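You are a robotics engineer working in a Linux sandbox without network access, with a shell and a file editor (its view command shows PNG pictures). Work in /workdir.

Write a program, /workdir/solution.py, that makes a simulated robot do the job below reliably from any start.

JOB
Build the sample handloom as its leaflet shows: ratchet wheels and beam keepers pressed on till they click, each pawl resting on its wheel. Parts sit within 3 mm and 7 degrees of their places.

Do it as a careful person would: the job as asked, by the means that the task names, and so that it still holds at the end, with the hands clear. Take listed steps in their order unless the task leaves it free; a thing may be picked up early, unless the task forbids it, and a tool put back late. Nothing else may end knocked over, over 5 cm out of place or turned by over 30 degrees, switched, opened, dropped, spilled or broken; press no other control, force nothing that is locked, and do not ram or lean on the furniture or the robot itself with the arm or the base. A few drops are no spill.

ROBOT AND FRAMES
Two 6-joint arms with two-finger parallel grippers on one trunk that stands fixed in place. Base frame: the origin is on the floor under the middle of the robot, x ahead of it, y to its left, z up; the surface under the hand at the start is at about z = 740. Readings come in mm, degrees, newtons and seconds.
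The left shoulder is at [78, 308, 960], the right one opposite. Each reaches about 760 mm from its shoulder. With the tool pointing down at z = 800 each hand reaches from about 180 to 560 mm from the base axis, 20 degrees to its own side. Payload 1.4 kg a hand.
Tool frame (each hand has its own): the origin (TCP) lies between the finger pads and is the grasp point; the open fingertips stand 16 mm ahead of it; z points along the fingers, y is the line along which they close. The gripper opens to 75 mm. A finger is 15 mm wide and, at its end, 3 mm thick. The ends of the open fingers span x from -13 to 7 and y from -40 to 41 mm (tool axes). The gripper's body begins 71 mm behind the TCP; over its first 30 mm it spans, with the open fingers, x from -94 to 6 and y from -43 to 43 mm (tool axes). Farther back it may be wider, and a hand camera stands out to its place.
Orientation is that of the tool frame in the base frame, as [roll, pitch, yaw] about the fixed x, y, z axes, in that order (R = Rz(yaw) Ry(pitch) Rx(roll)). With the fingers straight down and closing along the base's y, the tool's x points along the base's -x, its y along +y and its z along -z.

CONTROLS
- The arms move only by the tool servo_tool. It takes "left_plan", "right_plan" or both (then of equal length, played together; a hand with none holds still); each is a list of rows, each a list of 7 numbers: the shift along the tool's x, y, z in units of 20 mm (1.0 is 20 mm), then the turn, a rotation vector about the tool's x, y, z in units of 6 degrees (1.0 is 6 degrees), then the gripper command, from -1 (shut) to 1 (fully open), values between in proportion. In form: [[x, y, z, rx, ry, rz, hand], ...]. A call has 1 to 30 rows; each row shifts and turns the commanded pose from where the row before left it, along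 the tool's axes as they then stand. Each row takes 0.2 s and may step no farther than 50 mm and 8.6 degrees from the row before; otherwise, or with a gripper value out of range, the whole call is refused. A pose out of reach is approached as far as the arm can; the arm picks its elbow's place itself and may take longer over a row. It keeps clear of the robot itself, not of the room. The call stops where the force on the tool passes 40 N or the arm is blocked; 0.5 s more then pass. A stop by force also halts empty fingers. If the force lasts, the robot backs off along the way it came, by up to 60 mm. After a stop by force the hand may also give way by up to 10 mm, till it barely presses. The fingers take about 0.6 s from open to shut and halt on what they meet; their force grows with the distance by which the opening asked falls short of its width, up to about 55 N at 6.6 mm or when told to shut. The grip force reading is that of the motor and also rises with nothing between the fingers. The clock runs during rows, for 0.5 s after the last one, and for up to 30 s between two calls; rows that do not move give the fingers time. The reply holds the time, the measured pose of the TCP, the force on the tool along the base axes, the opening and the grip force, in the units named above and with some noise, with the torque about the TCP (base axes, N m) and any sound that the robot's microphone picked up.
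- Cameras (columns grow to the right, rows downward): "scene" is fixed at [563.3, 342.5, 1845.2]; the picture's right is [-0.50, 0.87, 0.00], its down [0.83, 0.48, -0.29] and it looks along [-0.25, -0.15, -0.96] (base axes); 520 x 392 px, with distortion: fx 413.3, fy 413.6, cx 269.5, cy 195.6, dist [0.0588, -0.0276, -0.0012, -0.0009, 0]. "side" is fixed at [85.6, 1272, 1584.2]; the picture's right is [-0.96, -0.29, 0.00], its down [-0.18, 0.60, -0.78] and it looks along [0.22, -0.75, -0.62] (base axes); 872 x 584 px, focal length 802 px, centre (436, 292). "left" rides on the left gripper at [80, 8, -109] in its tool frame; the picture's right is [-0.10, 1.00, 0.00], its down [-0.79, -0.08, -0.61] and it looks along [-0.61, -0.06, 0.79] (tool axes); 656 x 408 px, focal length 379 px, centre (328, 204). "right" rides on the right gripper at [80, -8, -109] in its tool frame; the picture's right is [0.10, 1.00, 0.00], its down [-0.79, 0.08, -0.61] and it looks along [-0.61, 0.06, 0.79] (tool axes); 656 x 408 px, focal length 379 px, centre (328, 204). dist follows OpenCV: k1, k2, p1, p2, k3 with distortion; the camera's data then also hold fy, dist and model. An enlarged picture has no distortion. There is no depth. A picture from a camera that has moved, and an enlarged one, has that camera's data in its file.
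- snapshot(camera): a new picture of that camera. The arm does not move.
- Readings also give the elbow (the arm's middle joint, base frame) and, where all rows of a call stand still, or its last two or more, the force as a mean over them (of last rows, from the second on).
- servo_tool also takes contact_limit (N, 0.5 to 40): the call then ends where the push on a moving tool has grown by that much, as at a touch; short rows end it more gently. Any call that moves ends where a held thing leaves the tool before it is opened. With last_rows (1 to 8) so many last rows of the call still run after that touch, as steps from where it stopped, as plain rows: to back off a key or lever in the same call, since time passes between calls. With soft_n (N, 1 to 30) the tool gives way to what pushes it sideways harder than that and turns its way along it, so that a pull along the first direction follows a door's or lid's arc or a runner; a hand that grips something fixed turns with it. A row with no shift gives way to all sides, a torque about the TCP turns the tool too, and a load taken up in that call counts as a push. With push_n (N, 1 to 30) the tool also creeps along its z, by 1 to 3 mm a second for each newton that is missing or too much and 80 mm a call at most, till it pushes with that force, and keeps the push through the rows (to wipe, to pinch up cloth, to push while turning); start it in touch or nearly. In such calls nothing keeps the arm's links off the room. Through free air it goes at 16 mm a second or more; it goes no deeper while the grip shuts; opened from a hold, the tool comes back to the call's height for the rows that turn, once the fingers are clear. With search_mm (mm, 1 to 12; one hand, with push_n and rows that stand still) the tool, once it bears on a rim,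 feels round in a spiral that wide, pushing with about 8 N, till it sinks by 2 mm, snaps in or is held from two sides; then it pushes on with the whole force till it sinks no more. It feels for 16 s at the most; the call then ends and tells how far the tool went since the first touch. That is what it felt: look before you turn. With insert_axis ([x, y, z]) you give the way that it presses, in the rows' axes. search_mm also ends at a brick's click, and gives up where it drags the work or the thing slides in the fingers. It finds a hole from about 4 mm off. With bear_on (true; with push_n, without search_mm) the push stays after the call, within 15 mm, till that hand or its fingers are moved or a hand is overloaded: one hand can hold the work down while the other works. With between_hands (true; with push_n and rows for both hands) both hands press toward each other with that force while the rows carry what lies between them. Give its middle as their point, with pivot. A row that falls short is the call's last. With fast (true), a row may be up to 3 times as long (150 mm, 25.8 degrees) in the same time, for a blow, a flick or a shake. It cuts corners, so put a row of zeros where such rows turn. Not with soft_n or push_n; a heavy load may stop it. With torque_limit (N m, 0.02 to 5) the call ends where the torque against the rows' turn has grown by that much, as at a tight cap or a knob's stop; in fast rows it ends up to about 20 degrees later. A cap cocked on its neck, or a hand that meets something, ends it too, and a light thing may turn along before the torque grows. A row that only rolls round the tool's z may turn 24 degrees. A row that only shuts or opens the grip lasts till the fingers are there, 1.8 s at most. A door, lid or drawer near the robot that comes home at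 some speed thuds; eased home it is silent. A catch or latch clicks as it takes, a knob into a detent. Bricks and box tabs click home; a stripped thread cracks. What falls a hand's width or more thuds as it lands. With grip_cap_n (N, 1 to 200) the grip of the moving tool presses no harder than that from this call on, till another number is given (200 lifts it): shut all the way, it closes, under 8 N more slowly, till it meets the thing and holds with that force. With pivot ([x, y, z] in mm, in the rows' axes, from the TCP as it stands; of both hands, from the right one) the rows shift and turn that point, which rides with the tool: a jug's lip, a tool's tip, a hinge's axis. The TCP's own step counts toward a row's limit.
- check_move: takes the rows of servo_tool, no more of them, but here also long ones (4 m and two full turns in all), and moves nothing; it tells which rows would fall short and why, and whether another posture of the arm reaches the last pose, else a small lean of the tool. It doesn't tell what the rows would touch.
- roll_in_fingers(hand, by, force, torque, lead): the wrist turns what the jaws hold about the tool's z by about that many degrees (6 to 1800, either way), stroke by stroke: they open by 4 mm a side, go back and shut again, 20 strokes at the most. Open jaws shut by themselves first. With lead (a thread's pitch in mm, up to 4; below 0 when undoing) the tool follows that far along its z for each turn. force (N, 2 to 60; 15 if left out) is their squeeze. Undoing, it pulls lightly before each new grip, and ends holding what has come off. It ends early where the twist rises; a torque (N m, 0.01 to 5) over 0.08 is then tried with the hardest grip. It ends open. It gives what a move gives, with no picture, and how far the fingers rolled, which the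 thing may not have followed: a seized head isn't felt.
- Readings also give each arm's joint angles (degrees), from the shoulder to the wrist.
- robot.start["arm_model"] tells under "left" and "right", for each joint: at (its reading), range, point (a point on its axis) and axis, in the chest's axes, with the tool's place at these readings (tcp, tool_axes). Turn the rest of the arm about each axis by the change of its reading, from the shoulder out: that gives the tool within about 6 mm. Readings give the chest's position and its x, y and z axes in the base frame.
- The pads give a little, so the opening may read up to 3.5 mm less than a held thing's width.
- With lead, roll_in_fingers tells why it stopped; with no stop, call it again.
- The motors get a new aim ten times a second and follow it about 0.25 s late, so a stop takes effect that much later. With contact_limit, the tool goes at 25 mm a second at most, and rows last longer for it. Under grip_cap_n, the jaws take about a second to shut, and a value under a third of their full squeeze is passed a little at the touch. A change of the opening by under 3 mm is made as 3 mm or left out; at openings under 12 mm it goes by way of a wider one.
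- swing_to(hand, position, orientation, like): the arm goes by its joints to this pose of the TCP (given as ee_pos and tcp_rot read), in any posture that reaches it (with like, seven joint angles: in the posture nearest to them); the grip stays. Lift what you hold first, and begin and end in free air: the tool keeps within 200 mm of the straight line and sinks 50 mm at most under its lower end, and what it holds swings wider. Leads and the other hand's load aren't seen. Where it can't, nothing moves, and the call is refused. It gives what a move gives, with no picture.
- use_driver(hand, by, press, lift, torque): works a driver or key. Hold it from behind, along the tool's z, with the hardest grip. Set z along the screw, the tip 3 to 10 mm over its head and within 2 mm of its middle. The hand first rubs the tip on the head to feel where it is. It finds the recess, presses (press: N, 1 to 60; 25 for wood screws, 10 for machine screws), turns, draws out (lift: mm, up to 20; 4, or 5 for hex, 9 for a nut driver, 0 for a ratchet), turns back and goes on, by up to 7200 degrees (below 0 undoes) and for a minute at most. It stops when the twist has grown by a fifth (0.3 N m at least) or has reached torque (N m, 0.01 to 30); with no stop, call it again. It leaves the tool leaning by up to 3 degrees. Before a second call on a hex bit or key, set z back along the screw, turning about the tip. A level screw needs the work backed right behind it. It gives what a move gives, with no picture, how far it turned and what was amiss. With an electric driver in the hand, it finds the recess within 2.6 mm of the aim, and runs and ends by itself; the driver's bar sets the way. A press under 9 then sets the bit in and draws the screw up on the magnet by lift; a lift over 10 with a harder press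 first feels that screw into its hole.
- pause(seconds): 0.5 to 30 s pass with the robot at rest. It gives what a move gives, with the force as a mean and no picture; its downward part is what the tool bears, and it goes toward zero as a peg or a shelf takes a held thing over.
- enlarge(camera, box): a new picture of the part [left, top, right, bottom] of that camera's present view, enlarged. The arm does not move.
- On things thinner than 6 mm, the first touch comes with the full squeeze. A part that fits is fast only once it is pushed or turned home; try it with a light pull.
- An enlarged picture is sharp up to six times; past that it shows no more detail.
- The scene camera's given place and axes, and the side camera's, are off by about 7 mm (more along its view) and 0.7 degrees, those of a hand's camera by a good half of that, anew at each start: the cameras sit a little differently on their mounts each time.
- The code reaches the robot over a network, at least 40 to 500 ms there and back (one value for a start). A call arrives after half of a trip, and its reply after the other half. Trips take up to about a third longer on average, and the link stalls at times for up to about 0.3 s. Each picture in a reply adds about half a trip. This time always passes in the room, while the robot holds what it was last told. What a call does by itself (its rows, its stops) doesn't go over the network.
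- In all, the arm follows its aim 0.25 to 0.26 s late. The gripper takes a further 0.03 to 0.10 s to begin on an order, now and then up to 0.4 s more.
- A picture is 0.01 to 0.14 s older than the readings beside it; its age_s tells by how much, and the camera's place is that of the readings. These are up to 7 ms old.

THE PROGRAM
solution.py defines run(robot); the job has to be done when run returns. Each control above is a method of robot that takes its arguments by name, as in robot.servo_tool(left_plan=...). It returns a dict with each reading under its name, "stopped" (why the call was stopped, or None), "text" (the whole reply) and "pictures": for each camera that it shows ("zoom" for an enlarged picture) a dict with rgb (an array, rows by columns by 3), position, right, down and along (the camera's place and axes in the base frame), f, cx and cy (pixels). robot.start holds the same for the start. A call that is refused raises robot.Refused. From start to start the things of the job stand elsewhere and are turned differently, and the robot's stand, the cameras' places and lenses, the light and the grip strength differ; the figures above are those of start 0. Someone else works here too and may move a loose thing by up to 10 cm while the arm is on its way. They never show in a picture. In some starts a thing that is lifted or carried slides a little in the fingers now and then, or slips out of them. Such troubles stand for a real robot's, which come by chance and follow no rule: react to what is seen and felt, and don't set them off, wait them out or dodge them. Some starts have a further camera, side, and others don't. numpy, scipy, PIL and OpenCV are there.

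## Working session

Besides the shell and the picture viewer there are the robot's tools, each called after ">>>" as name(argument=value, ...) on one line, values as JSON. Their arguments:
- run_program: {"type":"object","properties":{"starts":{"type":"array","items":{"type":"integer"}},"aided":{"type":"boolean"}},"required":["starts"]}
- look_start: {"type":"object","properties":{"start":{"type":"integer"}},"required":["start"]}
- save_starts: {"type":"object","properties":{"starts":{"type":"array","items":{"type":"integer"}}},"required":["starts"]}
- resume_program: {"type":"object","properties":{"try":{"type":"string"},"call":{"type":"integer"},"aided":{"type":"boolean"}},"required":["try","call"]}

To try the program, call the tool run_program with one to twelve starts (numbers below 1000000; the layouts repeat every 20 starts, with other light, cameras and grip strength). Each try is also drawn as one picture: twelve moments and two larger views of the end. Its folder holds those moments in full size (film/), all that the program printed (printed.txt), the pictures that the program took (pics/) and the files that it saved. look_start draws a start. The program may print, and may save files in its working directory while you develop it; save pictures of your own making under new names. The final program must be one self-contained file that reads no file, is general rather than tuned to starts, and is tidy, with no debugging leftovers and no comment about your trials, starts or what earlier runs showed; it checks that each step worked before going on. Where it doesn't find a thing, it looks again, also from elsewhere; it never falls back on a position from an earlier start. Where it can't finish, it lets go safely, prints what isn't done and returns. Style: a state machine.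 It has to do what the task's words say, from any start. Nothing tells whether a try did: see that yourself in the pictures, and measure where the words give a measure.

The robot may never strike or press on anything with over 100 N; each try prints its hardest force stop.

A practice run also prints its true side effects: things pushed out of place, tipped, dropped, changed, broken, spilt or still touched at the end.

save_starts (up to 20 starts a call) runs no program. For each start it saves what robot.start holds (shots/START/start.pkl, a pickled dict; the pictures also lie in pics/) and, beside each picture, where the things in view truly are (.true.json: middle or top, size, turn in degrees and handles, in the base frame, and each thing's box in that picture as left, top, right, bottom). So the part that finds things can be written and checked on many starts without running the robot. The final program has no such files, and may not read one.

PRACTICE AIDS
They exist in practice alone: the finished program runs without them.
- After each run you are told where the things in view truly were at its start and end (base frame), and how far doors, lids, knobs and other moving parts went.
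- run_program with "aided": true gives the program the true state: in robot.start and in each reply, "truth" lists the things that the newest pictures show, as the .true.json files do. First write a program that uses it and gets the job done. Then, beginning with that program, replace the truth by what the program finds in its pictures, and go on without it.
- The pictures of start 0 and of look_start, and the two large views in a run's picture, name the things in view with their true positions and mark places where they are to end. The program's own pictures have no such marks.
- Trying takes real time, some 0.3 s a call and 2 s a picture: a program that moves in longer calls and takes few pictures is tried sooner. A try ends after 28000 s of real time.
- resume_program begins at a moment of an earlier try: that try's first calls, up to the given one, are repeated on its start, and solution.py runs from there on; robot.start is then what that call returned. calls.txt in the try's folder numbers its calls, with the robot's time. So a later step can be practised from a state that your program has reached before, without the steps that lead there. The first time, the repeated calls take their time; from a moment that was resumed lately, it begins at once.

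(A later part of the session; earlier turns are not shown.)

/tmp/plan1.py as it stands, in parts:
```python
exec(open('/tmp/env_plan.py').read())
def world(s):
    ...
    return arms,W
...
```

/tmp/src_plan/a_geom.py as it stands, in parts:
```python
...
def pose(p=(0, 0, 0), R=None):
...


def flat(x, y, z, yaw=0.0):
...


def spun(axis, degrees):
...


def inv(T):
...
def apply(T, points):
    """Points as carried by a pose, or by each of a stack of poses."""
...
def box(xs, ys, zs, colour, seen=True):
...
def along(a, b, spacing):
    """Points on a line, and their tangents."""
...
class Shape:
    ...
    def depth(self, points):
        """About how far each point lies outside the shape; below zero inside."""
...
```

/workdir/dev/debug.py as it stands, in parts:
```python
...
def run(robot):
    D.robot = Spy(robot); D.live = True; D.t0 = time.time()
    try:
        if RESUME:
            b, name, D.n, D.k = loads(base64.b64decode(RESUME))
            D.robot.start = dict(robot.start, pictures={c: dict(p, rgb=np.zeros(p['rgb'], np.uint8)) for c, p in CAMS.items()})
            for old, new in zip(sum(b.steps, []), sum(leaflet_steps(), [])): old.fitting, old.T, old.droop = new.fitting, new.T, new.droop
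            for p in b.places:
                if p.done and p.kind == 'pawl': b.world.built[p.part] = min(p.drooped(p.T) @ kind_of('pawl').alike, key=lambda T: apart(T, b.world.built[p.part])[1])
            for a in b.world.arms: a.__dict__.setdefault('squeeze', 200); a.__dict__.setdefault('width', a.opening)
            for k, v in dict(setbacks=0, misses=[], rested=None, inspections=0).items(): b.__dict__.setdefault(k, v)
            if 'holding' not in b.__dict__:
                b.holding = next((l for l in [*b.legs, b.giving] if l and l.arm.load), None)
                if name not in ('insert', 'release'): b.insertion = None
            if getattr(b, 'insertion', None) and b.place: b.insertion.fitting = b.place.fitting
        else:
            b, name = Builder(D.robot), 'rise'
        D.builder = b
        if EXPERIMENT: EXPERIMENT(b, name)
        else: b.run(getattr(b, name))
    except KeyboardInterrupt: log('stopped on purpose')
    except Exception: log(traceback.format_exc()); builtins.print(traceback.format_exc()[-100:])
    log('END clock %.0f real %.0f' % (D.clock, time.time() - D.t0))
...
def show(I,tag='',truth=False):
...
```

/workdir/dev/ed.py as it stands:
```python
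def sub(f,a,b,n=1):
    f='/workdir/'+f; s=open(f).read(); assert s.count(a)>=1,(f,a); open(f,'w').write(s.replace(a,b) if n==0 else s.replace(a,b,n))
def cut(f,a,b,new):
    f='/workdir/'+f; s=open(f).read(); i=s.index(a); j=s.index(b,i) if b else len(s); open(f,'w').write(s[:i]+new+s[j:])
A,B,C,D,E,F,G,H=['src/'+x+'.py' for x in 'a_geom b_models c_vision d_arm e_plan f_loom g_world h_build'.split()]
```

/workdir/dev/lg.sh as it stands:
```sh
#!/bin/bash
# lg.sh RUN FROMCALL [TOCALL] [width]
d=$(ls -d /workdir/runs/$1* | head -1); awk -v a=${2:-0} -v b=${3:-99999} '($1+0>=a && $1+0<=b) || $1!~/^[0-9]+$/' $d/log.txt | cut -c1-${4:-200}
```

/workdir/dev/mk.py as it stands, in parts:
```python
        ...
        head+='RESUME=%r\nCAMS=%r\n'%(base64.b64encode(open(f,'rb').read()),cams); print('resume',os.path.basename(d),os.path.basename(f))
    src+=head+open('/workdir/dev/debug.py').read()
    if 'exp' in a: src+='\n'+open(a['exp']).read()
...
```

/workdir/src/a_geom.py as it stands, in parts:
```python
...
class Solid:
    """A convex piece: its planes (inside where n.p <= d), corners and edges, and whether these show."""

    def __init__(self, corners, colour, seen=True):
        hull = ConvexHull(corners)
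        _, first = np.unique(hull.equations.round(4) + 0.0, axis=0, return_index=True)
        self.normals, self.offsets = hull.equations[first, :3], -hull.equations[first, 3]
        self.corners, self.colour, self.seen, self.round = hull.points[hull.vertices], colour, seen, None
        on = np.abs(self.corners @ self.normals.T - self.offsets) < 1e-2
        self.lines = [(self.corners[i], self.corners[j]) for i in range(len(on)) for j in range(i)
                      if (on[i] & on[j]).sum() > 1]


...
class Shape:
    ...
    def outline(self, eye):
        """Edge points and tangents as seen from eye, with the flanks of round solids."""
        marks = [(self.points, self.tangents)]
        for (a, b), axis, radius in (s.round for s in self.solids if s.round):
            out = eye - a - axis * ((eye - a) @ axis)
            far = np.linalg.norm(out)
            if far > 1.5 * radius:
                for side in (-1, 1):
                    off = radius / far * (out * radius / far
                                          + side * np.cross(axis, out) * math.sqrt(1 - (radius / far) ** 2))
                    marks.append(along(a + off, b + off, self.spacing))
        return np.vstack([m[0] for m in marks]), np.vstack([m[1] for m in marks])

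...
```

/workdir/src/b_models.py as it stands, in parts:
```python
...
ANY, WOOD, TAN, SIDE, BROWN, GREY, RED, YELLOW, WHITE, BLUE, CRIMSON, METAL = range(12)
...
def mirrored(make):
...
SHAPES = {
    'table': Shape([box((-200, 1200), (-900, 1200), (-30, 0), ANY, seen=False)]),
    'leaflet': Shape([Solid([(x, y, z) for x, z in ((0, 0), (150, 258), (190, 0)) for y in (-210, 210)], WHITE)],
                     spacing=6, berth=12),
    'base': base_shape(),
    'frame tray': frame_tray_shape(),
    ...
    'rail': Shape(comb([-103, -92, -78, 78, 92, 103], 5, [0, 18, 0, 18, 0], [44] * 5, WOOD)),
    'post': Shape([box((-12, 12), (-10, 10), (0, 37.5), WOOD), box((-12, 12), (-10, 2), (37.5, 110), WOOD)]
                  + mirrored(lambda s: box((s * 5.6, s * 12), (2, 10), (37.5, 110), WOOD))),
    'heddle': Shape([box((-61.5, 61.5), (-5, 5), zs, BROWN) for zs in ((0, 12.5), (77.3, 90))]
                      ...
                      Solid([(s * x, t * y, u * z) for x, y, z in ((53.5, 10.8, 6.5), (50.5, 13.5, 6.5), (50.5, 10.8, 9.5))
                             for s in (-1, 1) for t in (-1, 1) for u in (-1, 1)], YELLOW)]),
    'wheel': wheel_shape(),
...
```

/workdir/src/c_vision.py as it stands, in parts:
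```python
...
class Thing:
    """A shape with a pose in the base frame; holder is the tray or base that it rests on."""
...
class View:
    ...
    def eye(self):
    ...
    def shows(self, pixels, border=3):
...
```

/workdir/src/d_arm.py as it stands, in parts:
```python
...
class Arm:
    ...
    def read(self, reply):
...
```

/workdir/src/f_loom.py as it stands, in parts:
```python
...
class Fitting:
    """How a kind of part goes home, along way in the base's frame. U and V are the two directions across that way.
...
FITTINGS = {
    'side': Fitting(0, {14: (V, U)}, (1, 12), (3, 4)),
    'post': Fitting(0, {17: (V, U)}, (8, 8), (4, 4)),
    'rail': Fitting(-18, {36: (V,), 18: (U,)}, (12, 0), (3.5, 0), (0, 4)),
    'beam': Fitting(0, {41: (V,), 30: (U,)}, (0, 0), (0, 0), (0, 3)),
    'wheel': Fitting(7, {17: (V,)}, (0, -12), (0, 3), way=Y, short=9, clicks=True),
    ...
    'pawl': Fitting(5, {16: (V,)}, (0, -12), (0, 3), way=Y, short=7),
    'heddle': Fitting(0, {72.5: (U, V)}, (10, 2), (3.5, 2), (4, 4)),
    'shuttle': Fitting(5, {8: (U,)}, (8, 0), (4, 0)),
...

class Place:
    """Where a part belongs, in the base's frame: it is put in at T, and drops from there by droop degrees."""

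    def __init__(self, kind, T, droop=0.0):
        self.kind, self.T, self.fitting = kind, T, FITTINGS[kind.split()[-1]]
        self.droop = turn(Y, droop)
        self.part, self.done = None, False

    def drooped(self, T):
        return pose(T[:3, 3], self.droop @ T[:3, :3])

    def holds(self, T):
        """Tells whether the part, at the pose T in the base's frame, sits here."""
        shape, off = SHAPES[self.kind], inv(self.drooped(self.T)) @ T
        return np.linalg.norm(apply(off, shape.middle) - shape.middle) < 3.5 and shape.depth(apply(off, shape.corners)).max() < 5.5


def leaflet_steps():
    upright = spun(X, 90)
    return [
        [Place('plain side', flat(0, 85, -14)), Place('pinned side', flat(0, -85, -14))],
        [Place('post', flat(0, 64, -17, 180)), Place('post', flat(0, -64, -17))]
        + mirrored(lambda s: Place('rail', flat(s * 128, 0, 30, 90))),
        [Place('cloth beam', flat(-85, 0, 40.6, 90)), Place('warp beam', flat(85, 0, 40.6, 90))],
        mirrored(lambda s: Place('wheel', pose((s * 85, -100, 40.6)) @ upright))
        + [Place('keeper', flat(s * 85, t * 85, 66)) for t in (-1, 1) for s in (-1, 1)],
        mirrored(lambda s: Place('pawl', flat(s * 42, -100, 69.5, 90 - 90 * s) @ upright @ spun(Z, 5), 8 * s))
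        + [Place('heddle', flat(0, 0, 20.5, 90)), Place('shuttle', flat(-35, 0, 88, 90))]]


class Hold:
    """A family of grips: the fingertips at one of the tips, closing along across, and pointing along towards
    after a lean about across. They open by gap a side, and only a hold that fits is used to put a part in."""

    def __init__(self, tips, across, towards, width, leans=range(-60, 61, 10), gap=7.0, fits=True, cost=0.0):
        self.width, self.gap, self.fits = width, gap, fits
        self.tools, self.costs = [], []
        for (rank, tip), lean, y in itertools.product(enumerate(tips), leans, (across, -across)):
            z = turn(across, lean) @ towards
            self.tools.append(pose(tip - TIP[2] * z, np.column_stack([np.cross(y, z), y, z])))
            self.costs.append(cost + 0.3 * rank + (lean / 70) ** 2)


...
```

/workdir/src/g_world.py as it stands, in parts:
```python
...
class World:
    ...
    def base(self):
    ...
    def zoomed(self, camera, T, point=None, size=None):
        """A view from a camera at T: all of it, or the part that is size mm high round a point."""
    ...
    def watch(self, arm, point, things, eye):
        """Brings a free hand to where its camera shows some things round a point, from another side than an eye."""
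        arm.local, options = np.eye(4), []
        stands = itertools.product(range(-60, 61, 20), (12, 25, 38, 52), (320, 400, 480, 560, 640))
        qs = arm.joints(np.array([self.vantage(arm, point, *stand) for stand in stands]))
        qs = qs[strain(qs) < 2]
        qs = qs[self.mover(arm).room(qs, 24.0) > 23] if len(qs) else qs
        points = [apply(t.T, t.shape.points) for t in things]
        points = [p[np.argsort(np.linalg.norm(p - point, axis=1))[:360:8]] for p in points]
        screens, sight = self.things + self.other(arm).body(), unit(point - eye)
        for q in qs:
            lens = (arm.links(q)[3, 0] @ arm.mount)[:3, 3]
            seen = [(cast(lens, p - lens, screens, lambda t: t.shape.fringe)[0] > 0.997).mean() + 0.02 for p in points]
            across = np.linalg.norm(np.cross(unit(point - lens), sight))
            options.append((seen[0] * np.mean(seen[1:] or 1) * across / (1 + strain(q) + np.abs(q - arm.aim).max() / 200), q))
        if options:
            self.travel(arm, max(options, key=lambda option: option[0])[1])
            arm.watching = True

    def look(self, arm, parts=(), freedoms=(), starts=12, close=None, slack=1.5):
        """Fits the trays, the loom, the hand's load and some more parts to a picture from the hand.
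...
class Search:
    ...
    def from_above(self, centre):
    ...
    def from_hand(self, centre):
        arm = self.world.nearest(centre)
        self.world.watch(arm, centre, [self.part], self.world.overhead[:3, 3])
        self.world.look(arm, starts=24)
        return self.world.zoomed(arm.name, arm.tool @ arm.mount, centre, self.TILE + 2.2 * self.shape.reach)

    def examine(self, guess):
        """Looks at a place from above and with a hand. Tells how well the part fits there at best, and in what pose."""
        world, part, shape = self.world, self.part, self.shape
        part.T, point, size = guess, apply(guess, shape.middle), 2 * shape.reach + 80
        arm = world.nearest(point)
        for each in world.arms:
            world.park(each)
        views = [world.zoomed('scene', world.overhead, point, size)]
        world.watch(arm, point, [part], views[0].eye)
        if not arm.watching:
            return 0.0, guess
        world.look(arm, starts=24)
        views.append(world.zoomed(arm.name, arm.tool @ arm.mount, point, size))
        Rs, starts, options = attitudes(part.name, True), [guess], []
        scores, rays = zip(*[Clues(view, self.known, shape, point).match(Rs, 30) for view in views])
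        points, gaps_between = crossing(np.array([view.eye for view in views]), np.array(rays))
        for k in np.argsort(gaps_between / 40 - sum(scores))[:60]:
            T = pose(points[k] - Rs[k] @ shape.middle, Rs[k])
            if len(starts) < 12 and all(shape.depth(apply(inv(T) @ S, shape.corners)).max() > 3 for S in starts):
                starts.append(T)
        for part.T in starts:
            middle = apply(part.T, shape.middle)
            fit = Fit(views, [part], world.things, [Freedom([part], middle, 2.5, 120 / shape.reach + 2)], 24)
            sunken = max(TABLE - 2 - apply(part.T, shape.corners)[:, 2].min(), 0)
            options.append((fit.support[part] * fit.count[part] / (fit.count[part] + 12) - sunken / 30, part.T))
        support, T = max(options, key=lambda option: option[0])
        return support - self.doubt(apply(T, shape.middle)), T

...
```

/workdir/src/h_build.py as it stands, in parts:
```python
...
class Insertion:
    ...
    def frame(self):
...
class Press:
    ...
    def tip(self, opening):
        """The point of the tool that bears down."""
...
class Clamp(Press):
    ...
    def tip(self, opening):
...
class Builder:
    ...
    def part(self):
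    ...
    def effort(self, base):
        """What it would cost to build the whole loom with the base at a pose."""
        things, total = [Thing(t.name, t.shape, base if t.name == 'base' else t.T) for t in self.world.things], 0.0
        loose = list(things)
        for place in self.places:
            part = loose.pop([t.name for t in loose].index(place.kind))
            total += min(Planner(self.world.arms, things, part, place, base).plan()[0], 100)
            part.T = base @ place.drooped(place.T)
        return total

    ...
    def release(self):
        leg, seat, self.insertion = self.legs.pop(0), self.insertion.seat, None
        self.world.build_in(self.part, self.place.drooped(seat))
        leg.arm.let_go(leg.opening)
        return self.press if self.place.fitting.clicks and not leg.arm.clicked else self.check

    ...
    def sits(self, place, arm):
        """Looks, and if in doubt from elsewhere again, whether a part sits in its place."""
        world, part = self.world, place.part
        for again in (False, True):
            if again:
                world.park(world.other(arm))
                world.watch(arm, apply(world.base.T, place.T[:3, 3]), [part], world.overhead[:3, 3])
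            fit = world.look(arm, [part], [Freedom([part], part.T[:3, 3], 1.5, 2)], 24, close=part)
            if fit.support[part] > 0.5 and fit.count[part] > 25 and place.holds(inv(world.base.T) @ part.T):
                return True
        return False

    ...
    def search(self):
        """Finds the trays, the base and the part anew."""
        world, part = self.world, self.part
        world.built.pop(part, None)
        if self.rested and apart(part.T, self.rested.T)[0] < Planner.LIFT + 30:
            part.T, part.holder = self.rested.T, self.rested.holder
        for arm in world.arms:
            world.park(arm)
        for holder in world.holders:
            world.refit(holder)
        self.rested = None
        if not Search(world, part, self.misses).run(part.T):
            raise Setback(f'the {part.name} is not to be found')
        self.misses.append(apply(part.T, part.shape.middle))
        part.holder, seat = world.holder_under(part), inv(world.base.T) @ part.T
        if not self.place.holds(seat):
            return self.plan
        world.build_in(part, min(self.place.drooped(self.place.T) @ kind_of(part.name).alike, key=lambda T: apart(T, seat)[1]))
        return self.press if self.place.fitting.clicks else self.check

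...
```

View /workdir/runs/041_start0/film.png

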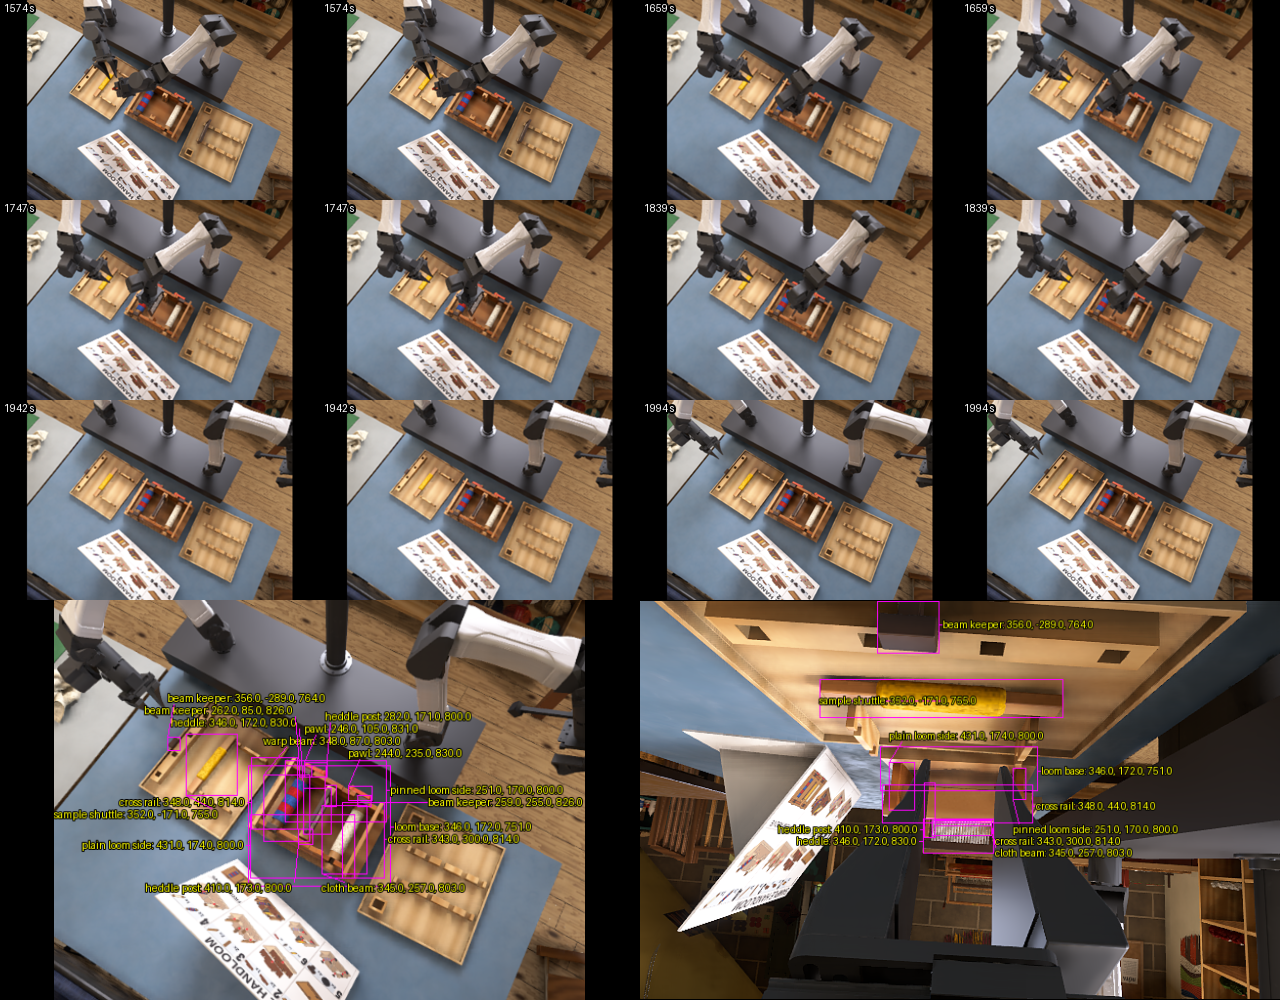

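```bash
cd /workdir && dev/lg.sh 041 1228 1527 165 | grep -v "      [LB]" | grep -v "   fit.*cam \[0. 0. 0.\]" | head -75
```

```text
1228 == plan pawl clock 0 real 0
1228    PLAN pawl 2.5 [('left', 'place')]
1228 == carry pawl clock 0 real 0
1231    fit 160 sc 243 cam [1.3 0.2 1. ] 0.3 | fittings tray 0.71/68 [-1.1  0.6  0. ] 0.0 | base 0.69/125 [ 0.4 -1.   0. ] 0.0 | pinned side 0.88/128  | rail 0.97/12
1231 == insert pawl clock 1584 real 7
1235    fit 161 sc 497 cam [-1.3  0.7 -0.8] 0.6 | fittings tray 0.84/122 [-1.4  0.8  0. ] 0.2 | base 0.89/152 [0.3 0.9 0. ] 0.2 | pinned side 0.91/305  | post 0.88/1
1235     measure shift [-0.8  0.  -0.2] at [ 0.7  1.9 28.1] tilt [-11.3  -0.4   0.4] F [-4.7  0.6  2.4] 
1236     hover [-1 -1] at [ 0.6  2.6 27. ] tilt [-11.6  -0.2   0.1] F [-6.6 -0.   3.3] 
1244    fit 162 sc 402 cam [-2.1 -0.7 -1.2] 0.2 | fittings tray 0.85/100 [ 0.1 -0.3  0. ] 0.3 | base 0.67/88 [-0.   0.1  0. ] 0.0 | pinned side 0.92/189  | post 0.83
1244     measure shift [5.  0.1 1.1] at [-0.5  1.7 16.1] tilt [-15.3   2.5   0.1] F [-1.6  0.3  7.3] 
1254    fit 163 sc 452 cam [-0.5  1.1  0.7] 0.5 | fittings tray 0.62/231 [ 1.7 -0.2  0. ] 0.0 | base 0.69/131 [ 0.1 -0.2  0. ] 0.0 | pinned side 0.87/239  | post 0.8
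1254     measure shift [5.  0.  1.2] at [ 0.2 -1.5  0.5] tilt [-0.2 -0.7 -1.1] F [-1.3 -0.   7.5] 
1254     ATTEMPT pawl True
1255 == release pawl clock 1610 real 40
1257 == check pawl clock 1613 real 42
1259    fit 164 sc 511 cam [ 2.7  0.2 -0.7] 0.4 | pawl 0.96/203 [-2.5 -0.4  0.2] 3.4 | fittings tray 0.71/277 [-1.6  0.2  0. ] 0.0 | base 0.76/92  | plain side 0.75/
1259    placed 2.6 3.4
1259    play pinn[0.  0.1 0. ] post[ 0.  -0.2  0. ] rail[ 0.2 -1.   0. ] warp[-0.1 -0.7  0. ] whee[-0.  -1.2 -0. ] keep[-0.  -1.3  0. ] keep[-0.  -1.1  0. ] pawl[-0.
1259 == choose pawl clock 1613 real 44
1259 == plan heddle clock 1613 real 44
1259    PLAN heddle 0.1 [('left', 'place')]
1259 == spot heddle clock 1613 real 44
1262    fit 165 sc 214 cam [-0.9 -0.4  0.7] 0.3 | heddle 0.95/166 [-0.4  0.   0.3] 0.6 | base 0.97/105 [0.4 0.2 0. ] 0.3 | frame tray 0.75/157  | plain side 0.87/90 
1262 == grasp heddle clock 1620 real 48
1271 == weigh heddle clock 1630 real 53
1272    fit 166 sc 241 cam [-0.1  0.3  0. ] 0.2 | base 0.91/124 [ 0.1 -0.2  0. ] 0.0 | frame tray 0.73/159 [0.1 0.1 0. ] 0.0 | plain side 0.88/147  | rail 0.99/163  
1272 == plan heddle clock 1630 real 55
1272    PLAN heddle 0.0 [('left', 'place')]
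1272 == carry heddle clock 1630 real 55
1274    fit 167 sc 387 cam [-1.   1.   0.5] 0.1 | fittings tray 0.64/164 [ 1.2 -0.4  0. ] 0.0 | base 0.95/37 [-0.7 -0.3  0. ] 0.1 | frame tray 0.88/165  | plain side
1275 == insert heddle clock 1640 real 63
1280    fit 168 sc 1069 cam [-0.7 -0.2 -0.4] 0.3 | fittings tray 0.66/323 [-1.2  0.4  0. ] 0.1 | base 0.82/163 [0.  0.6 0. ] 0.0 | frame tray 0.99/218  | plain side 
1280     measure shift [-0.5 -0.5  0. ] at [ 2.9  0.2 84.2] tilt [ 2.2 -9.8 -0.3] F [1.8 3.4 0.1] 
1282     hover [-1 -1] at [ 3.6  0.8 82.6] tilt [  1.9 -10.1   0. ] F [ 0.7 -0.2  0.6] 
1313     ATTEMPT heddle False
1319    fit 169 sc 1040 cam [-0.2 -0.2 -0. ] 0.2 | fittings tray 0.70/323 [0. 0. 0.] 0.0 | base 0.77/162 [0.1 0.1 0. ] 0.0 | frame tray 0.96/218  | plain side 0.93/3
1319     measure shift [-0.9 -0.5  0.1] at [ 3.2 -3.9 85. ] tilt [-3.  -9.7  0.1] F [ 0.5  0.2 -1.6] 
1320     hover [-1  1] at [ 2.6 -3.  81.7] tilt [-2.4 -9.8  0.3] F [2.  3.5 1.3] 
1363     ATTEMPT heddle False
1369    fit 170 sc 1007 cam [0.3 1.2 0.2] 0.4 | fittings tray 0.73/216 [ 0.1 -0.1  0. ] 0.0 | base 0.78/137 [-0.  -0.1  0. ] 0.0 | frame tray 0.87/199  | plain side 
1369     measure shift [-1.2 -0.3 -0.1] at [ -2.7 -10.   86.6] tilt [-7.4  8.6  0.9] F [-2.  -2.9 -1.7] 
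1371     hover [ 1 -1] at [-2.3  1.7 82.5] tilt [1.9 9.6 0.2] F [ 1.8  1.8 -0.5] 
1382     ATTEMPT heddle False
1388    fit 171 sc 990 cam [-0.3  0.3  0.1] 0.1 | fittings tray 0.72/201 [0.1 0.  0. ] 0.1 | base 0.79/144 [-0.1  0.1  0. ] 0.0 | frame tray 0.90/196  | plain side 0
1388     measure shift [-1.  -0.4 -0.1] at [-4.9 -0.8 86.3] tilt [-1.5  9.7 -0.1] F [-1.6 -1.6 -1.3] 
1390     hover [1 1] at [-2.8 -1.  83. ] tilt [-1.7  9.8 -0.1] F [-0.9  0.6  0.6] 
1448     ATTEMPT heddle False
1456    fit 172 sc 1076 cam [-0.5 -1.5 -0.5] 0.4 | fittings tray 0.67/326 [-0.3 -0.   0. ] 0.0 | base 0.82/165 [ 0.1 -0.1  0. ] 0.0 | frame tray 0.95/212  | plain si
1456     measure shift [-0.4 -0.6 -0. ] at [ 3.4  0.1 83.8] tilt [ 1.3 -9.3 -0.1] F [-0.5 -4.5 -2.5] 
1457     hover [-1 -1] at [ 3.   2.5 81.4] tilt [ 1.8 -9.4 -0. ] F [0.8 0.2 0.4] 
1470     ATTEMPT heddle False
1476    fit 173 sc 1075 cam [0.3 0.3 0.4] 0.1 | fittings tray 0.64/320 [0.  0.1 0. ] 0.0 | base 0.76/165 [-0. -0.  0.] 0.0 | frame tray 0.97/216  | plain side 0.94/3
1476     measure shift [-0.8 -0.7 -0. ] at [ 2.9 -1.4 84.5] tilt [-2.1 -9.9  0.1] F [1.5 3.7 0.9] 
1477     hover [-1  1] at [ 3.  -2.2 82. ] tilt [-2.1 -9.9  0. ] F [0.3 1.1 2. ] 
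1494     ATTEMPT heddle True
1495 == release heddle clock 1880 real 322
1497 == check heddle clock 1883 real 323
1500    fit 174 sc 961 cam [0.2 1.4 0.2] 0.3 | heddle 0.87/388 [ 0.1 -1.9  1.4] 1.7 | fittings tray 0.64/245 [1.  0.1 0. ] 0.1 | base 0.79/151  | frame tray 0.92/197
1500    placed 3.5 1.7
1500    play plai[-0.1  0.2  0. ] pinn[ 0.3 -0.3 -0. ] post[-0.1 -0.2  0. ] post[-0. -0.  0.] rail[-0.1 -0.8  0. ] rail[ 0.5 -1.   0. ] clot[-0.2 -0.1  0. ] warp[ 0.
1500 == choose heddle clock 1883 real 328
1500 == plan shuttle clock 1883 real 328
1500    PLAN shuttle 3.1 [('left', 'place')]
1500 == spot shuttle clock 1883 real 328
1504    fit 175 sc 76 cam [ 0.4  1.6 -1.3] 0.6 | shuttle 0.62/160 [ 0.1 -5.1 -1. ] 1.9 | fittings tray 0.61/158 [ 1.  -0.3  0. ] 0.1 | base 0.72/64  | plain side 1.0
1510    fit 176 sc 72 cam [-0.1 -0.5  1.1] 0.1 | shuttle 0.59/159 [-0.2 -1.1 -0.9] 0.5 | fittings tray 0.54/158 [-0.3  0.1  0. ] 0.0 | base 0.86/44  0.2s
1510    SETBACK the shuttle is not where it was
1510 == recover shuttle clock 1901 real 337
1515 == search shuttle clock 1906 real 339
1521    GUESSES (array([ 367.7, -166.4,  755. ]), ['0.79 [ 368.6 -163.   755. ]'])
1524    fit 180 sc 111 cam [-3.7  1.5 -0.1] 0.4 | fittings tray 0.85/163 [ 0.1 -0.4  0. ] 0.1 | base 0.89/57 [ 0.3 -0.2  0. ] 0.6 | frame tray 1.00/7  | plain side 0
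1525    EXAMINE ('0.52', 'from', array([ 368.6, -163. ,  755. ]), 'to', array([ 366.7, -166.9,  752.3]), 'up', [0.01, -0.45, 0.89])
1527    GUESSES (array([248. ,  41.6, 755. ]), ['0.47 [150.2 -92.5 749.5]'])
  File "solution.py", line 2375, in run
    else: b.run(getattr(b, name))
```

```bash
cd /workdir && python3 dev/fv.py 041 3 520 1279 1280 1278 1504 1510 1500 1257 1258 1259 2>&1 | tail -1; ls runs/041_start0/f0164* runs/041_start0/f0168* runs/041_start0/f0174*; dev/lg.sh 041 1282 1313 110 | grep "      [LB]"; dev/lg.sh 041 1477 1495 110 | grep "      [LB]"
```

```text
IndexError: list index out of range
runs/041_start0/f0164_1258.jpg
runs/041_start0/f0164_1259.jpg
runs/041_start0/f0168_1278.jpg
runs/041_start0/f0168_1279.jpg
runs/041_start0/f0168_1280.jpg
runs/041_start0/f0174_1498.jpg
runs/041_start0/f0174_1499.jpg
runs/041_start0/f0174_1500.jpg
1283       L at [ 4.4  2.3 77.4] tilt [  2.  -10.1   0. ] F [0.4 0.5 0.1] 
1284       L at [ 3.7  1.7 74.6] tilt [  1.9 -10.1   0.1] F [0.5 0.4 1. ] 
1285       L at [ 3.9  2.  74.4] tilt [  1.9 -10.4   0.3] F [0.7 1.7 2.4] 
1286       L at [ 5.2  2.4 74.3] tilt [  2.  -10.7   0.2] F [0.3 0.8 3.8] 
1287       L at [ 7.   2.4 74.3] tilt [  2.2 -11.1   0.1] F [1.1 0.8 5.2] 
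1288       B4[-0.6 -0. ] at [ 3.2 -0.2 73.2] tilt [ 1.2 -9.9  0.6] F [-0.6  0.7  3.6] 
1289       B4[-1.1 -0. ] at [ 2.4  0.2 73.3] tilt [ 1.4 -9.6  0.6] F [-0.3  1.7  4.6] 
1290       B4[-1.7 -0. ] at [ 0.7  0.4 73.2] tilt [ 1.4 -9.2  0.8] F [0.1 0.5 4.3] 
1291       B4[-2.2 -0. ] at [-4.6  0.6 71.4] tilt [ 1.5 -8.1  0.9] F [ 1.  -1.5  2.9] 
1292       B4[-2.7 -0. ] at [-7.3  1.1 70.9] tilt [ 1.9 -7.6  0.3] F [1.1 0.8 5.7] 
1293       B4[-3.2 -0. ] at [-8.8  1.6 70.7] tilt [ 2.2 -7.4  0.1] F [ 1.  -0.   6.4] 
1294       L at [-6.4  5.3 70.2] tilt [ 3.  -1.4 -0.1] F [-1.4 -2.2  2.8] 
1295       L at [-5.8  7.4 69.5] tilt [ 3.5 -1.5 -0.1] F [-0.1  0.8  9.8] 
1296       B4[-0.  -0.5] at [-5.1  5.6 72.8] tilt [ 0.  -0.4 -0.1] F [-1.  -2.5  2.9] 
1297       B4[-0.  -0.9] at [-6.6  2.3 73.3] tilt [-0.7 -0.  -0.1] F [ 0.7 -0.9  2.6] 
1298       B4[-0.  -1.2] at [-4.5  0.8 73. ] tilt [-1.  -0.3 -0.2] F [ 0.2 -0.8  3.4] 
1299       B4[-0.  -1.6] at [-4.7  0.2 73. ] tilt [-1.1 -0.3 -0.2] F [-0.5  1.   4.5] 
1300       B4[-0. -2.] at [-4.5 -1.4 73.4] tilt [-1.3 -0.4 -0.1] F [-1.1 -1.5  3. ] 
1301       B4[-0.  -2.4] at [-5.2 -1.6 73.4] tilt [-1.4 -0.4  0. ] F [0.5 0.5 4.4] 
1302       B4[-0.  -2.8] at [-5.9 -3.4 73.5] tilt [-1.8 -0.3 -0.1] F [-0.3 -3.   2.5] 
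1303       B4[-0.  -3.1] at [-5.3 -4.9 73.8] tilt [-1.9 -0.4 -0.1] F [0.8 2.5 3.7] 
1304       L at [-4.4 -1.  73.7] tilt [ 1.2 -1.  -0.1] F [0.1 2.1 5.3] 
1305       L at [-3.2  0.2 73.1] tilt [ 1.7 -1.3 -0.2] F [0.6 2.3 9.8] 
1306       B4[0.6 0. ] at [-1.8  1.9 72.9] tilt [ 0.2 -0.8  0. ] F [-2.2 -6.1  1.6] 
1307       B4[1.1 0. ] at [-0.2  2.1 73.3] tilt [ 0.1 -0.8  0. ] F [-1.6 -2.4  3.2] 
1308       B4[1.5 0. ] at [ 1.   2.5 73.7] tilt [ 0.1 -1.1  0.3] F [-0.2  0.9  4. ] 
1309       B4[2. 0.] at [ 8.   4.8 73.2] tilt [ 0.3 -2.3  0.3] F [-0.9  0.7  2.9] 
1310       B4[2.5 0. ] at [12.6  5.4 73.4] tilt [ 0.5 -3.  -0.1] F [-1.5  0.9  1.3] 
1311       L at [12.6  9.  72.5] tilt [ 1.  -1.   0.3] F [-3.6 -6.6  1.1] 
1312       L at [13.7 10.3 72. ] tilt [ 1.3 -1.1  0.2] F [0.7 1.  8.3] 
1313       L at [13.5 10.8 71.7] tilt [ 1.6 -1.2  0.2] F [0.8 2.1 9.6] 
1478       L at [ 2.7 -1.4 78.6] tilt [-1.9 -9.9  0.1] F [ 1.6  1.7 -0.1] 
1479       L at [ 2.7 -2.3 75. ] tilt [-2.  -9.9  0.1] F [-0.7 -2.  -2.4] 
1480       L at [ 3.7  0.5 74.6] tilt [ -1.4 -10.1   0. ] F [0.6 0.3 1.5] 
1481       L at [ 4.4  2.1 74.1] tilt [ -1.1 -10.2  -0. ] F [ 0.4 -0.4  2.3] 
1482       L at [ 5.3  4.6 73.5] tilt [ -0.6 -10.5  -0.1] F [0.5 1.6 3. ] 
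1483       B4[-0.6 -0. ] at [-2.4  0.4 67.5] tilt [-2.8 -8.7  0.1] F [1.3 1.8 1.4] 
1484       L at [-4.5  0.1 59.5] tilt [-1.8 -0.5  0. ] F [-0.2 -1.  -1.4] 
1485       L at [-0.8 -0.1 52.5] tilt [-0.5 -0.1 -0.3] F [ 0.2 -0.3 -0.8] 
1486       L at [-1.   1.  44.5] tilt [-0.1 -0.4 -0.2] F [-0.5  0.1 -0. ] 
1487       L at [ 0.4  0.1 32.8] tilt [-0.  -0.3 -0.2] F [0.5 0.9 0.5] 
1488       L at [ 0.1 -0.6 21.5] tilt [-0.2 -0.2 -0.2] F [ 0.5  2.3 -0.3] 
1489       L at [ 1.3  0.3 12.2] tilt [-0.1 -0.2 -0.2] F [ 1.2  3.6 -0.7] 
1490       L at [0.2 0.3 6.8] tilt [ 0.  -0.3 -0.1] F [-0.3  0.2  0.4] 
1491       L at [0.2 0.2 3.2] tilt [-0.1 -0.2 -0.1] F [-0.8  0.3 -0.2] 
1492       L at [0.3 0.9 2.6] tilt [ 0.1 -0.3 -0.2] F [0.3 1.1 4.6] 
1493       L at [-0.1  1.6  2.1] tilt [ 0.2 -0.4 -0.2] F [ 1.3  1.9 10.9] 
1494       L at [0.2 1.7 2.1] tilt [ 0.3 -0.5 -0.2] F [ 1.   0.1 10.2] 
1495       B2 at [0.4 1.  2.8] tilt [ 0.3 -0.5 -0.2] F [ 0.3 -0.1  1. ] 
```

```bash
cd /workdir && python3 dev/fv.py 041 3 520 1279 1280 1278 1504 1510 1500 1258 1259 1499 2>&1 | tail -1
```

```text
(no output)
```

View /workdir/v/a.png

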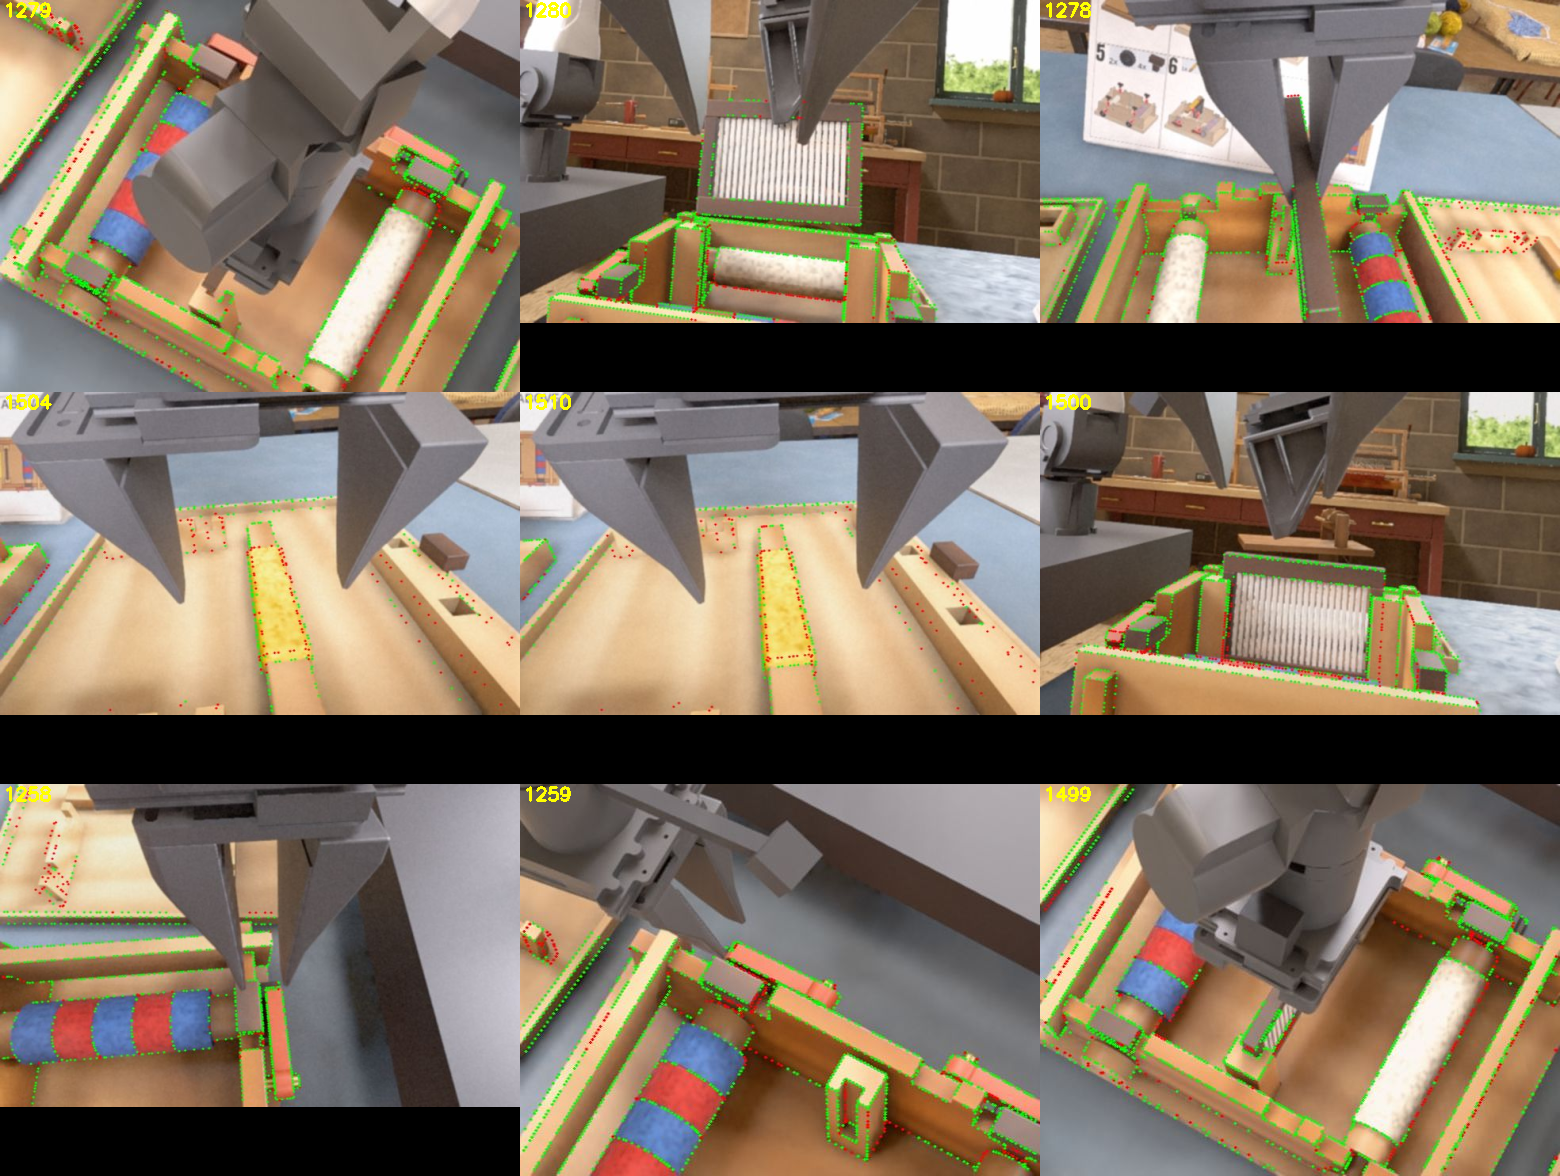

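```bash
cd /workdir && cat > /tmp/e.py <<'E'
exec(open('dev/ed.py').read())
sub(A,'''    """A convex piece: its planes (inside where n.p <= d), corners and edges, and whether these show."""

    def __init__(self, corners, colour, seen=True):''','''    """A convex piece: its planes (inside where n.p <= d), corners and edges, and whether these show.

    Of a soft one only the outline shows."""

    def __init__(self, corners, colour, seen=True, soft=False):''')
sub(A,'''        self.corners, self.colour, self.seen, self.round = hull.points[hull.vertices], colour, seen, None
        on = np.abs(self.corners @ self.normals.T - self.offsets) < 1e-2
        self.lines = [(self.corners[i], self.corners[j]) for i in range(len(on)) for j in range(i)
                      if (on[i] & on[j]).sum() > 1]
''','''        self.corners, self.colour, self.round = hull.points[hull.vertices], colour, None
        self.seen, self.soft = seen and not soft, soft
        on = np.abs(self.corners @ self.normals.T - self.offsets) < 1e-2
        ends = [(i, j) for i in range(len(on)) for j in range(i) if (on[i] & on[j]).sum() > 1]
        self.lines, self.faces = [self.corners[[i, j]] for i, j in ends], np.array([on[i] & on[j] for i, j in ends])

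    def contour(self, eye):
        """The edges between the faces that an eye sees and those that it doesn't."""
        facing = self.normals @ eye > self.offsets
        return itertools.compress(self.lines, (self.faces & facing).sum(1) == 1)
''')
sub(A,'''with the flanks of round solids."""
        marks = [(self.points, self.tangents)]
''','''with the outlines of soft and of round solids."""
        marks = [(self.points, self.tangents)]
        marks += [along(a, b, self.spacing) for s in self.solids if s.soft for a, b in s.contour(eye)]
''')
sub(B,"for u in (-1, 1)], YELLOW)]),","for u in (-1, 1)], YELLOW, soft=True)]),")
sub(B,"37.5), WOOD), box((-12, 12), (-10, 2), (37.5, 110), WOOD)]","40), WOOD), box((-12, 12), (-10, 2), (40, 110), WOOD)]")
sub(B,"(2, 10), (37.5, 110), WOOD)","(2, 10), (40, 110), WOOD)")
sub(F,"'heddle': Fitting(0, {72.5: (U, V)}, (10, 2), (3.5, 2), (4, 4)),","'heddle': Fitting(0, {74: (U,), 67: (V, U)}, (10, 3.5), (3.5, 3), (4, 4)),")
cut(F,"class Place:","class Hold:",'''class Place:
    """Where a part belongs, in the base's frame. It is put in at T, from where it settles at home."""

    def __init__(self, kind, home, T=None):
        self.kind, self.home, self.fitting = kind, home, FITTINGS[kind.split()[-1]]
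        self.T = home if T is None else T
        self.settling = home @ inv(self.T)
        self.part, self.done = None, False

    def holds(self, T):
        """Tells whether the part, at the pose T in the base's frame, sits here."""
        shape, off = SHAPES[self.kind], inv(self.home) @ T
        return np.linalg.norm(apply(off, shape.middle) - shape.middle) < 3.5 and shape.depth(apply(off, shape.corners)).max() < 5.5


def pawl_place(s):
    """A pawl goes on raised over its wheel, and with its hub ahead, since a finger is in the way of its tip."""
    return Place('pawl', flat(s * 42, -100, 69.5, 90 - 90 * s) @ spun(X, 90) @ spun(Z, -3),
                 flat(s * 42, -99, 69.5, 90 - 93 * s) @ spun(X, 90) @ spun(Z, 5))


def leaflet_steps():
    return [
        [Place('plain side', flat(0, 85, -14)), Place('pinned side', flat(0, -85, -14))],
        [Place('post', flat(0, 64, -17, 180)), Place('post', flat(0, -64, -17))]
        + mirrored(lambda s: Place('rail', flat(s * 128, 0, 30, 90))),
        [Place('cloth beam', flat(-85, 0, 40.6, 90)), Place('warp beam', flat(85, 0, 40.6, 90))],
        mirrored(lambda s: Place('wheel', pose((s * 85, -100, 40.6)) @ spun(X, 90)))
        + [Place('keeper', flat(s * 85, t * 85, 66)) for t in (-1, 1) for s in (-1, 1)],
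        mirrored(pawl_place) + [Place('heddle', flat(0, 0, 23, 90)), Place('shuttle', flat(-35, 0, 88, 90))]]


''')
sub(H,"base @ place.drooped(place.T)","base @ place.home")
sub(H,"self.place.drooped(seat)","self.place.settling @ seat")
sub(H,"self.place.drooped(self.place.T) @","self.place.home @")
sub(H,"apply(world.base.T, place.T[:3, 3])","apply(world.base.T, place.home[:3, 3])")
sub(G,'''        self.world.look(arm, starts=24)
        return self.world.zoomed(arm.name, arm.tool @ arm.mount, centre, self.TILE + 2.2 * self.shape.reach)
''','''        if not arm.watching:
            return self.from_above(centre)
        self.world.look(arm, starts=24)
        return self.world.zoomed(arm.name, arm.tool @ arm.mount, centre, self.TILE + 2.2 * self.shape.reach)
''')
sub(G,'''        arm.local, options = np.eye(4), []
        stands''','''        arm.local, arm.watching, options = np.eye(4), False, []
        stands''')
sub('dev/debug.py',"old.fitting, old.T, old.droop = new.fitting, new.T, new.droop","old.fitting, old.T, old.home, old.settling = new.fitting, new.T, new.home, new.settling")
sub('dev/debug.py',"p.drooped(p.T) @","p.home @")
E
python3 /tmp/e.py && grep -n "droop" src/*.py dev/plan1.py; cat dev/plan1.py;  python3 dev/mk.py resume=038:1228_plan "stop=s.setbacks>0"
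```

```text
exec(open('dev/env.py').read())
def world(s):
    R=FakeRobot(s); arms=[Arm(R,n) for n in('left','right')]; W=true_kit(s)
    W+=[Thing('table',SHAPES['table'],flat(0,0,740)),Thing('trunk',TRUNK,pose()),Thing('sh',SHOULDERS,pose()),Thing('leaflet',SHAPES['leaflet'],flat(W[0].T[0,3]+210,W[0].T[1,3],740))]
    return arms,W
if __name__=='__main__':
  for s in map(int,sys.argv[1:]):
    for flip in(0,180):
        arms,W=world(s); base=W[0].T@spun(Z,flip); out=[];t0=time.time(); used=[]
        for step in leaflet_steps():
            for pl in step:
                part=[t for t in W if t.name==pl.kind and t not in used][0]; used.append(part)
                c,legs=Planner(arms,W,part,pl,base).plan()
                out.append('%s %s%.0f'%(pl.kind[:3],''.join(l.arm.name[0].upper()+'_'*(l.ending=='put down') for l in legs),c))
                part.T=base@pl.T
        print(s,'%4d'%heading(base),'|'.join(out),'%.0fs'%(time.time()-t0),flush=True)
resume 038_start0 state1228_plan.pk
2432 lines
```

```bash
cd /workdir && cat > /tmp/e.py <<'E'
exec(open('dev/ed.py').read())
sub(G,"self.world.watch(arm, centre, [self.part], self.world.overhead[:3, 3])","self.world.watch(arm, centre, [Thing(self.part.name, self.shape, pose(centre))], self.world.overhead[:3, 3])")
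sub('dev/plan1.py',"part.T=base@pl.T","part.T=base@pl.home")
E
python3 /tmp/e.py; python3 dev/mk.py resume=038:1228_plan "stop=s.setbacks>0"; nohup python3 dev/plan1.py 5 8 11 16 17 18 19 0 1 2 3 4 6 7 9 10 12 13 14 15 > /tmp/plan_all.txt 2>&1 &
```

```text
resume 038_start0 state1228_plan.pk
2432 lines
```

>>> resume_program(try="038_start0", call=1228)

```text
start 0: the program ran to its end; ended at 1927 s after 302 calls; force stops 0; side effects: none; picture: runs/042_start0/film.png
truly, at the start (base frame, mm): loom base middle [345.0, 172.0, 751.0], turned -89.0 degrees; pinned loom side middle [328.0, 560.0, 801.0], turned 3.0 degrees; cross rail middle [330.0, 512.0, 771.0], turned 3.0 degrees; cloth beam middle [358.0, -59.0, 772.0], turned -93.0 degrees; pawl middle [380.0, -223.0, 751.0], turned -3.0 degrees; heddle post middle [215.0, 397.0, 804.0], turned -87.0 degrees; plain loom side middle [325.0, 614.0, 801.0], turned 3.0 degrees; cross rail middle [333.0, 470.0, 771.0], turned 3.0 degrees; warp beam middle [355.0, -123.0, 772.0], turned -93.0 degrees; pawl middle [458.0, -227.0, 751.0], turned -3.0 degrees; heddle post middle [459.0, 411.0, 804.0], turned -87.0 degrees; heddle middle [335.0, 428.0, 794.0], turned 3.0 degrees; sample shuttle middle [352.0, -171.0, 755.0], turned -93.0 degrees; beam keeper middle [201.0, -278.0, 760.0], turned 171.0 degrees; beam keeper middle [312.0, -267.0, 764.0], turned -3.0 degrees; beam keeper middle [356.0, -289.0, 765.0], turned -3.0 degrees
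truly, at the end (base frame, mm): loom base middle [346.0, 172.0, 751.0], turned -89.0 degrees; pinned loom side middle [251.0, 170.0, 800.0], turned -89.0 degrees; cross rail middle [344.0, 300.0, 814.0], turned 1.0 degrees; cloth beam middle [345.0, 257.0, 803.0], turned -89.0 degrees; pawl middle [243.0, 235.0, 830.0], turned 91.0 degrees; heddle post middle [410.0, 173.0, 800.0], turned -89.0 degrees; plain loom side middle [431.0, 174.0, 801.0], turned -89.0 degrees; cross rail middle [348.0, 44.0, 814.0], turned 1.0 degrees; warp beam middle [348.0, 87.0, 803.0], turned -89.0 degrees; pawl middle [245.0, 105.0, 831.0], turned -90.0 degrees; heddle post middle [282.0, 171.0, 800.0], turned 91.0 degrees; heddle middle [346.0, 172.0, 830.0], turned 1.0 degrees; sample shuttle middle [336.0, 207.0, 851.0], turned -89.0 degrees; beam keeper middle [259.0, 256.0, 826.0], turned 91.0 degrees; beam keeper middle [262.0, 86.0, 826.0], turned 91.0 degrees; beam keeper middle [356.0, -289.0, 764.0], turned -3.0 degrees
Setback: the wheel is not to be found.
```

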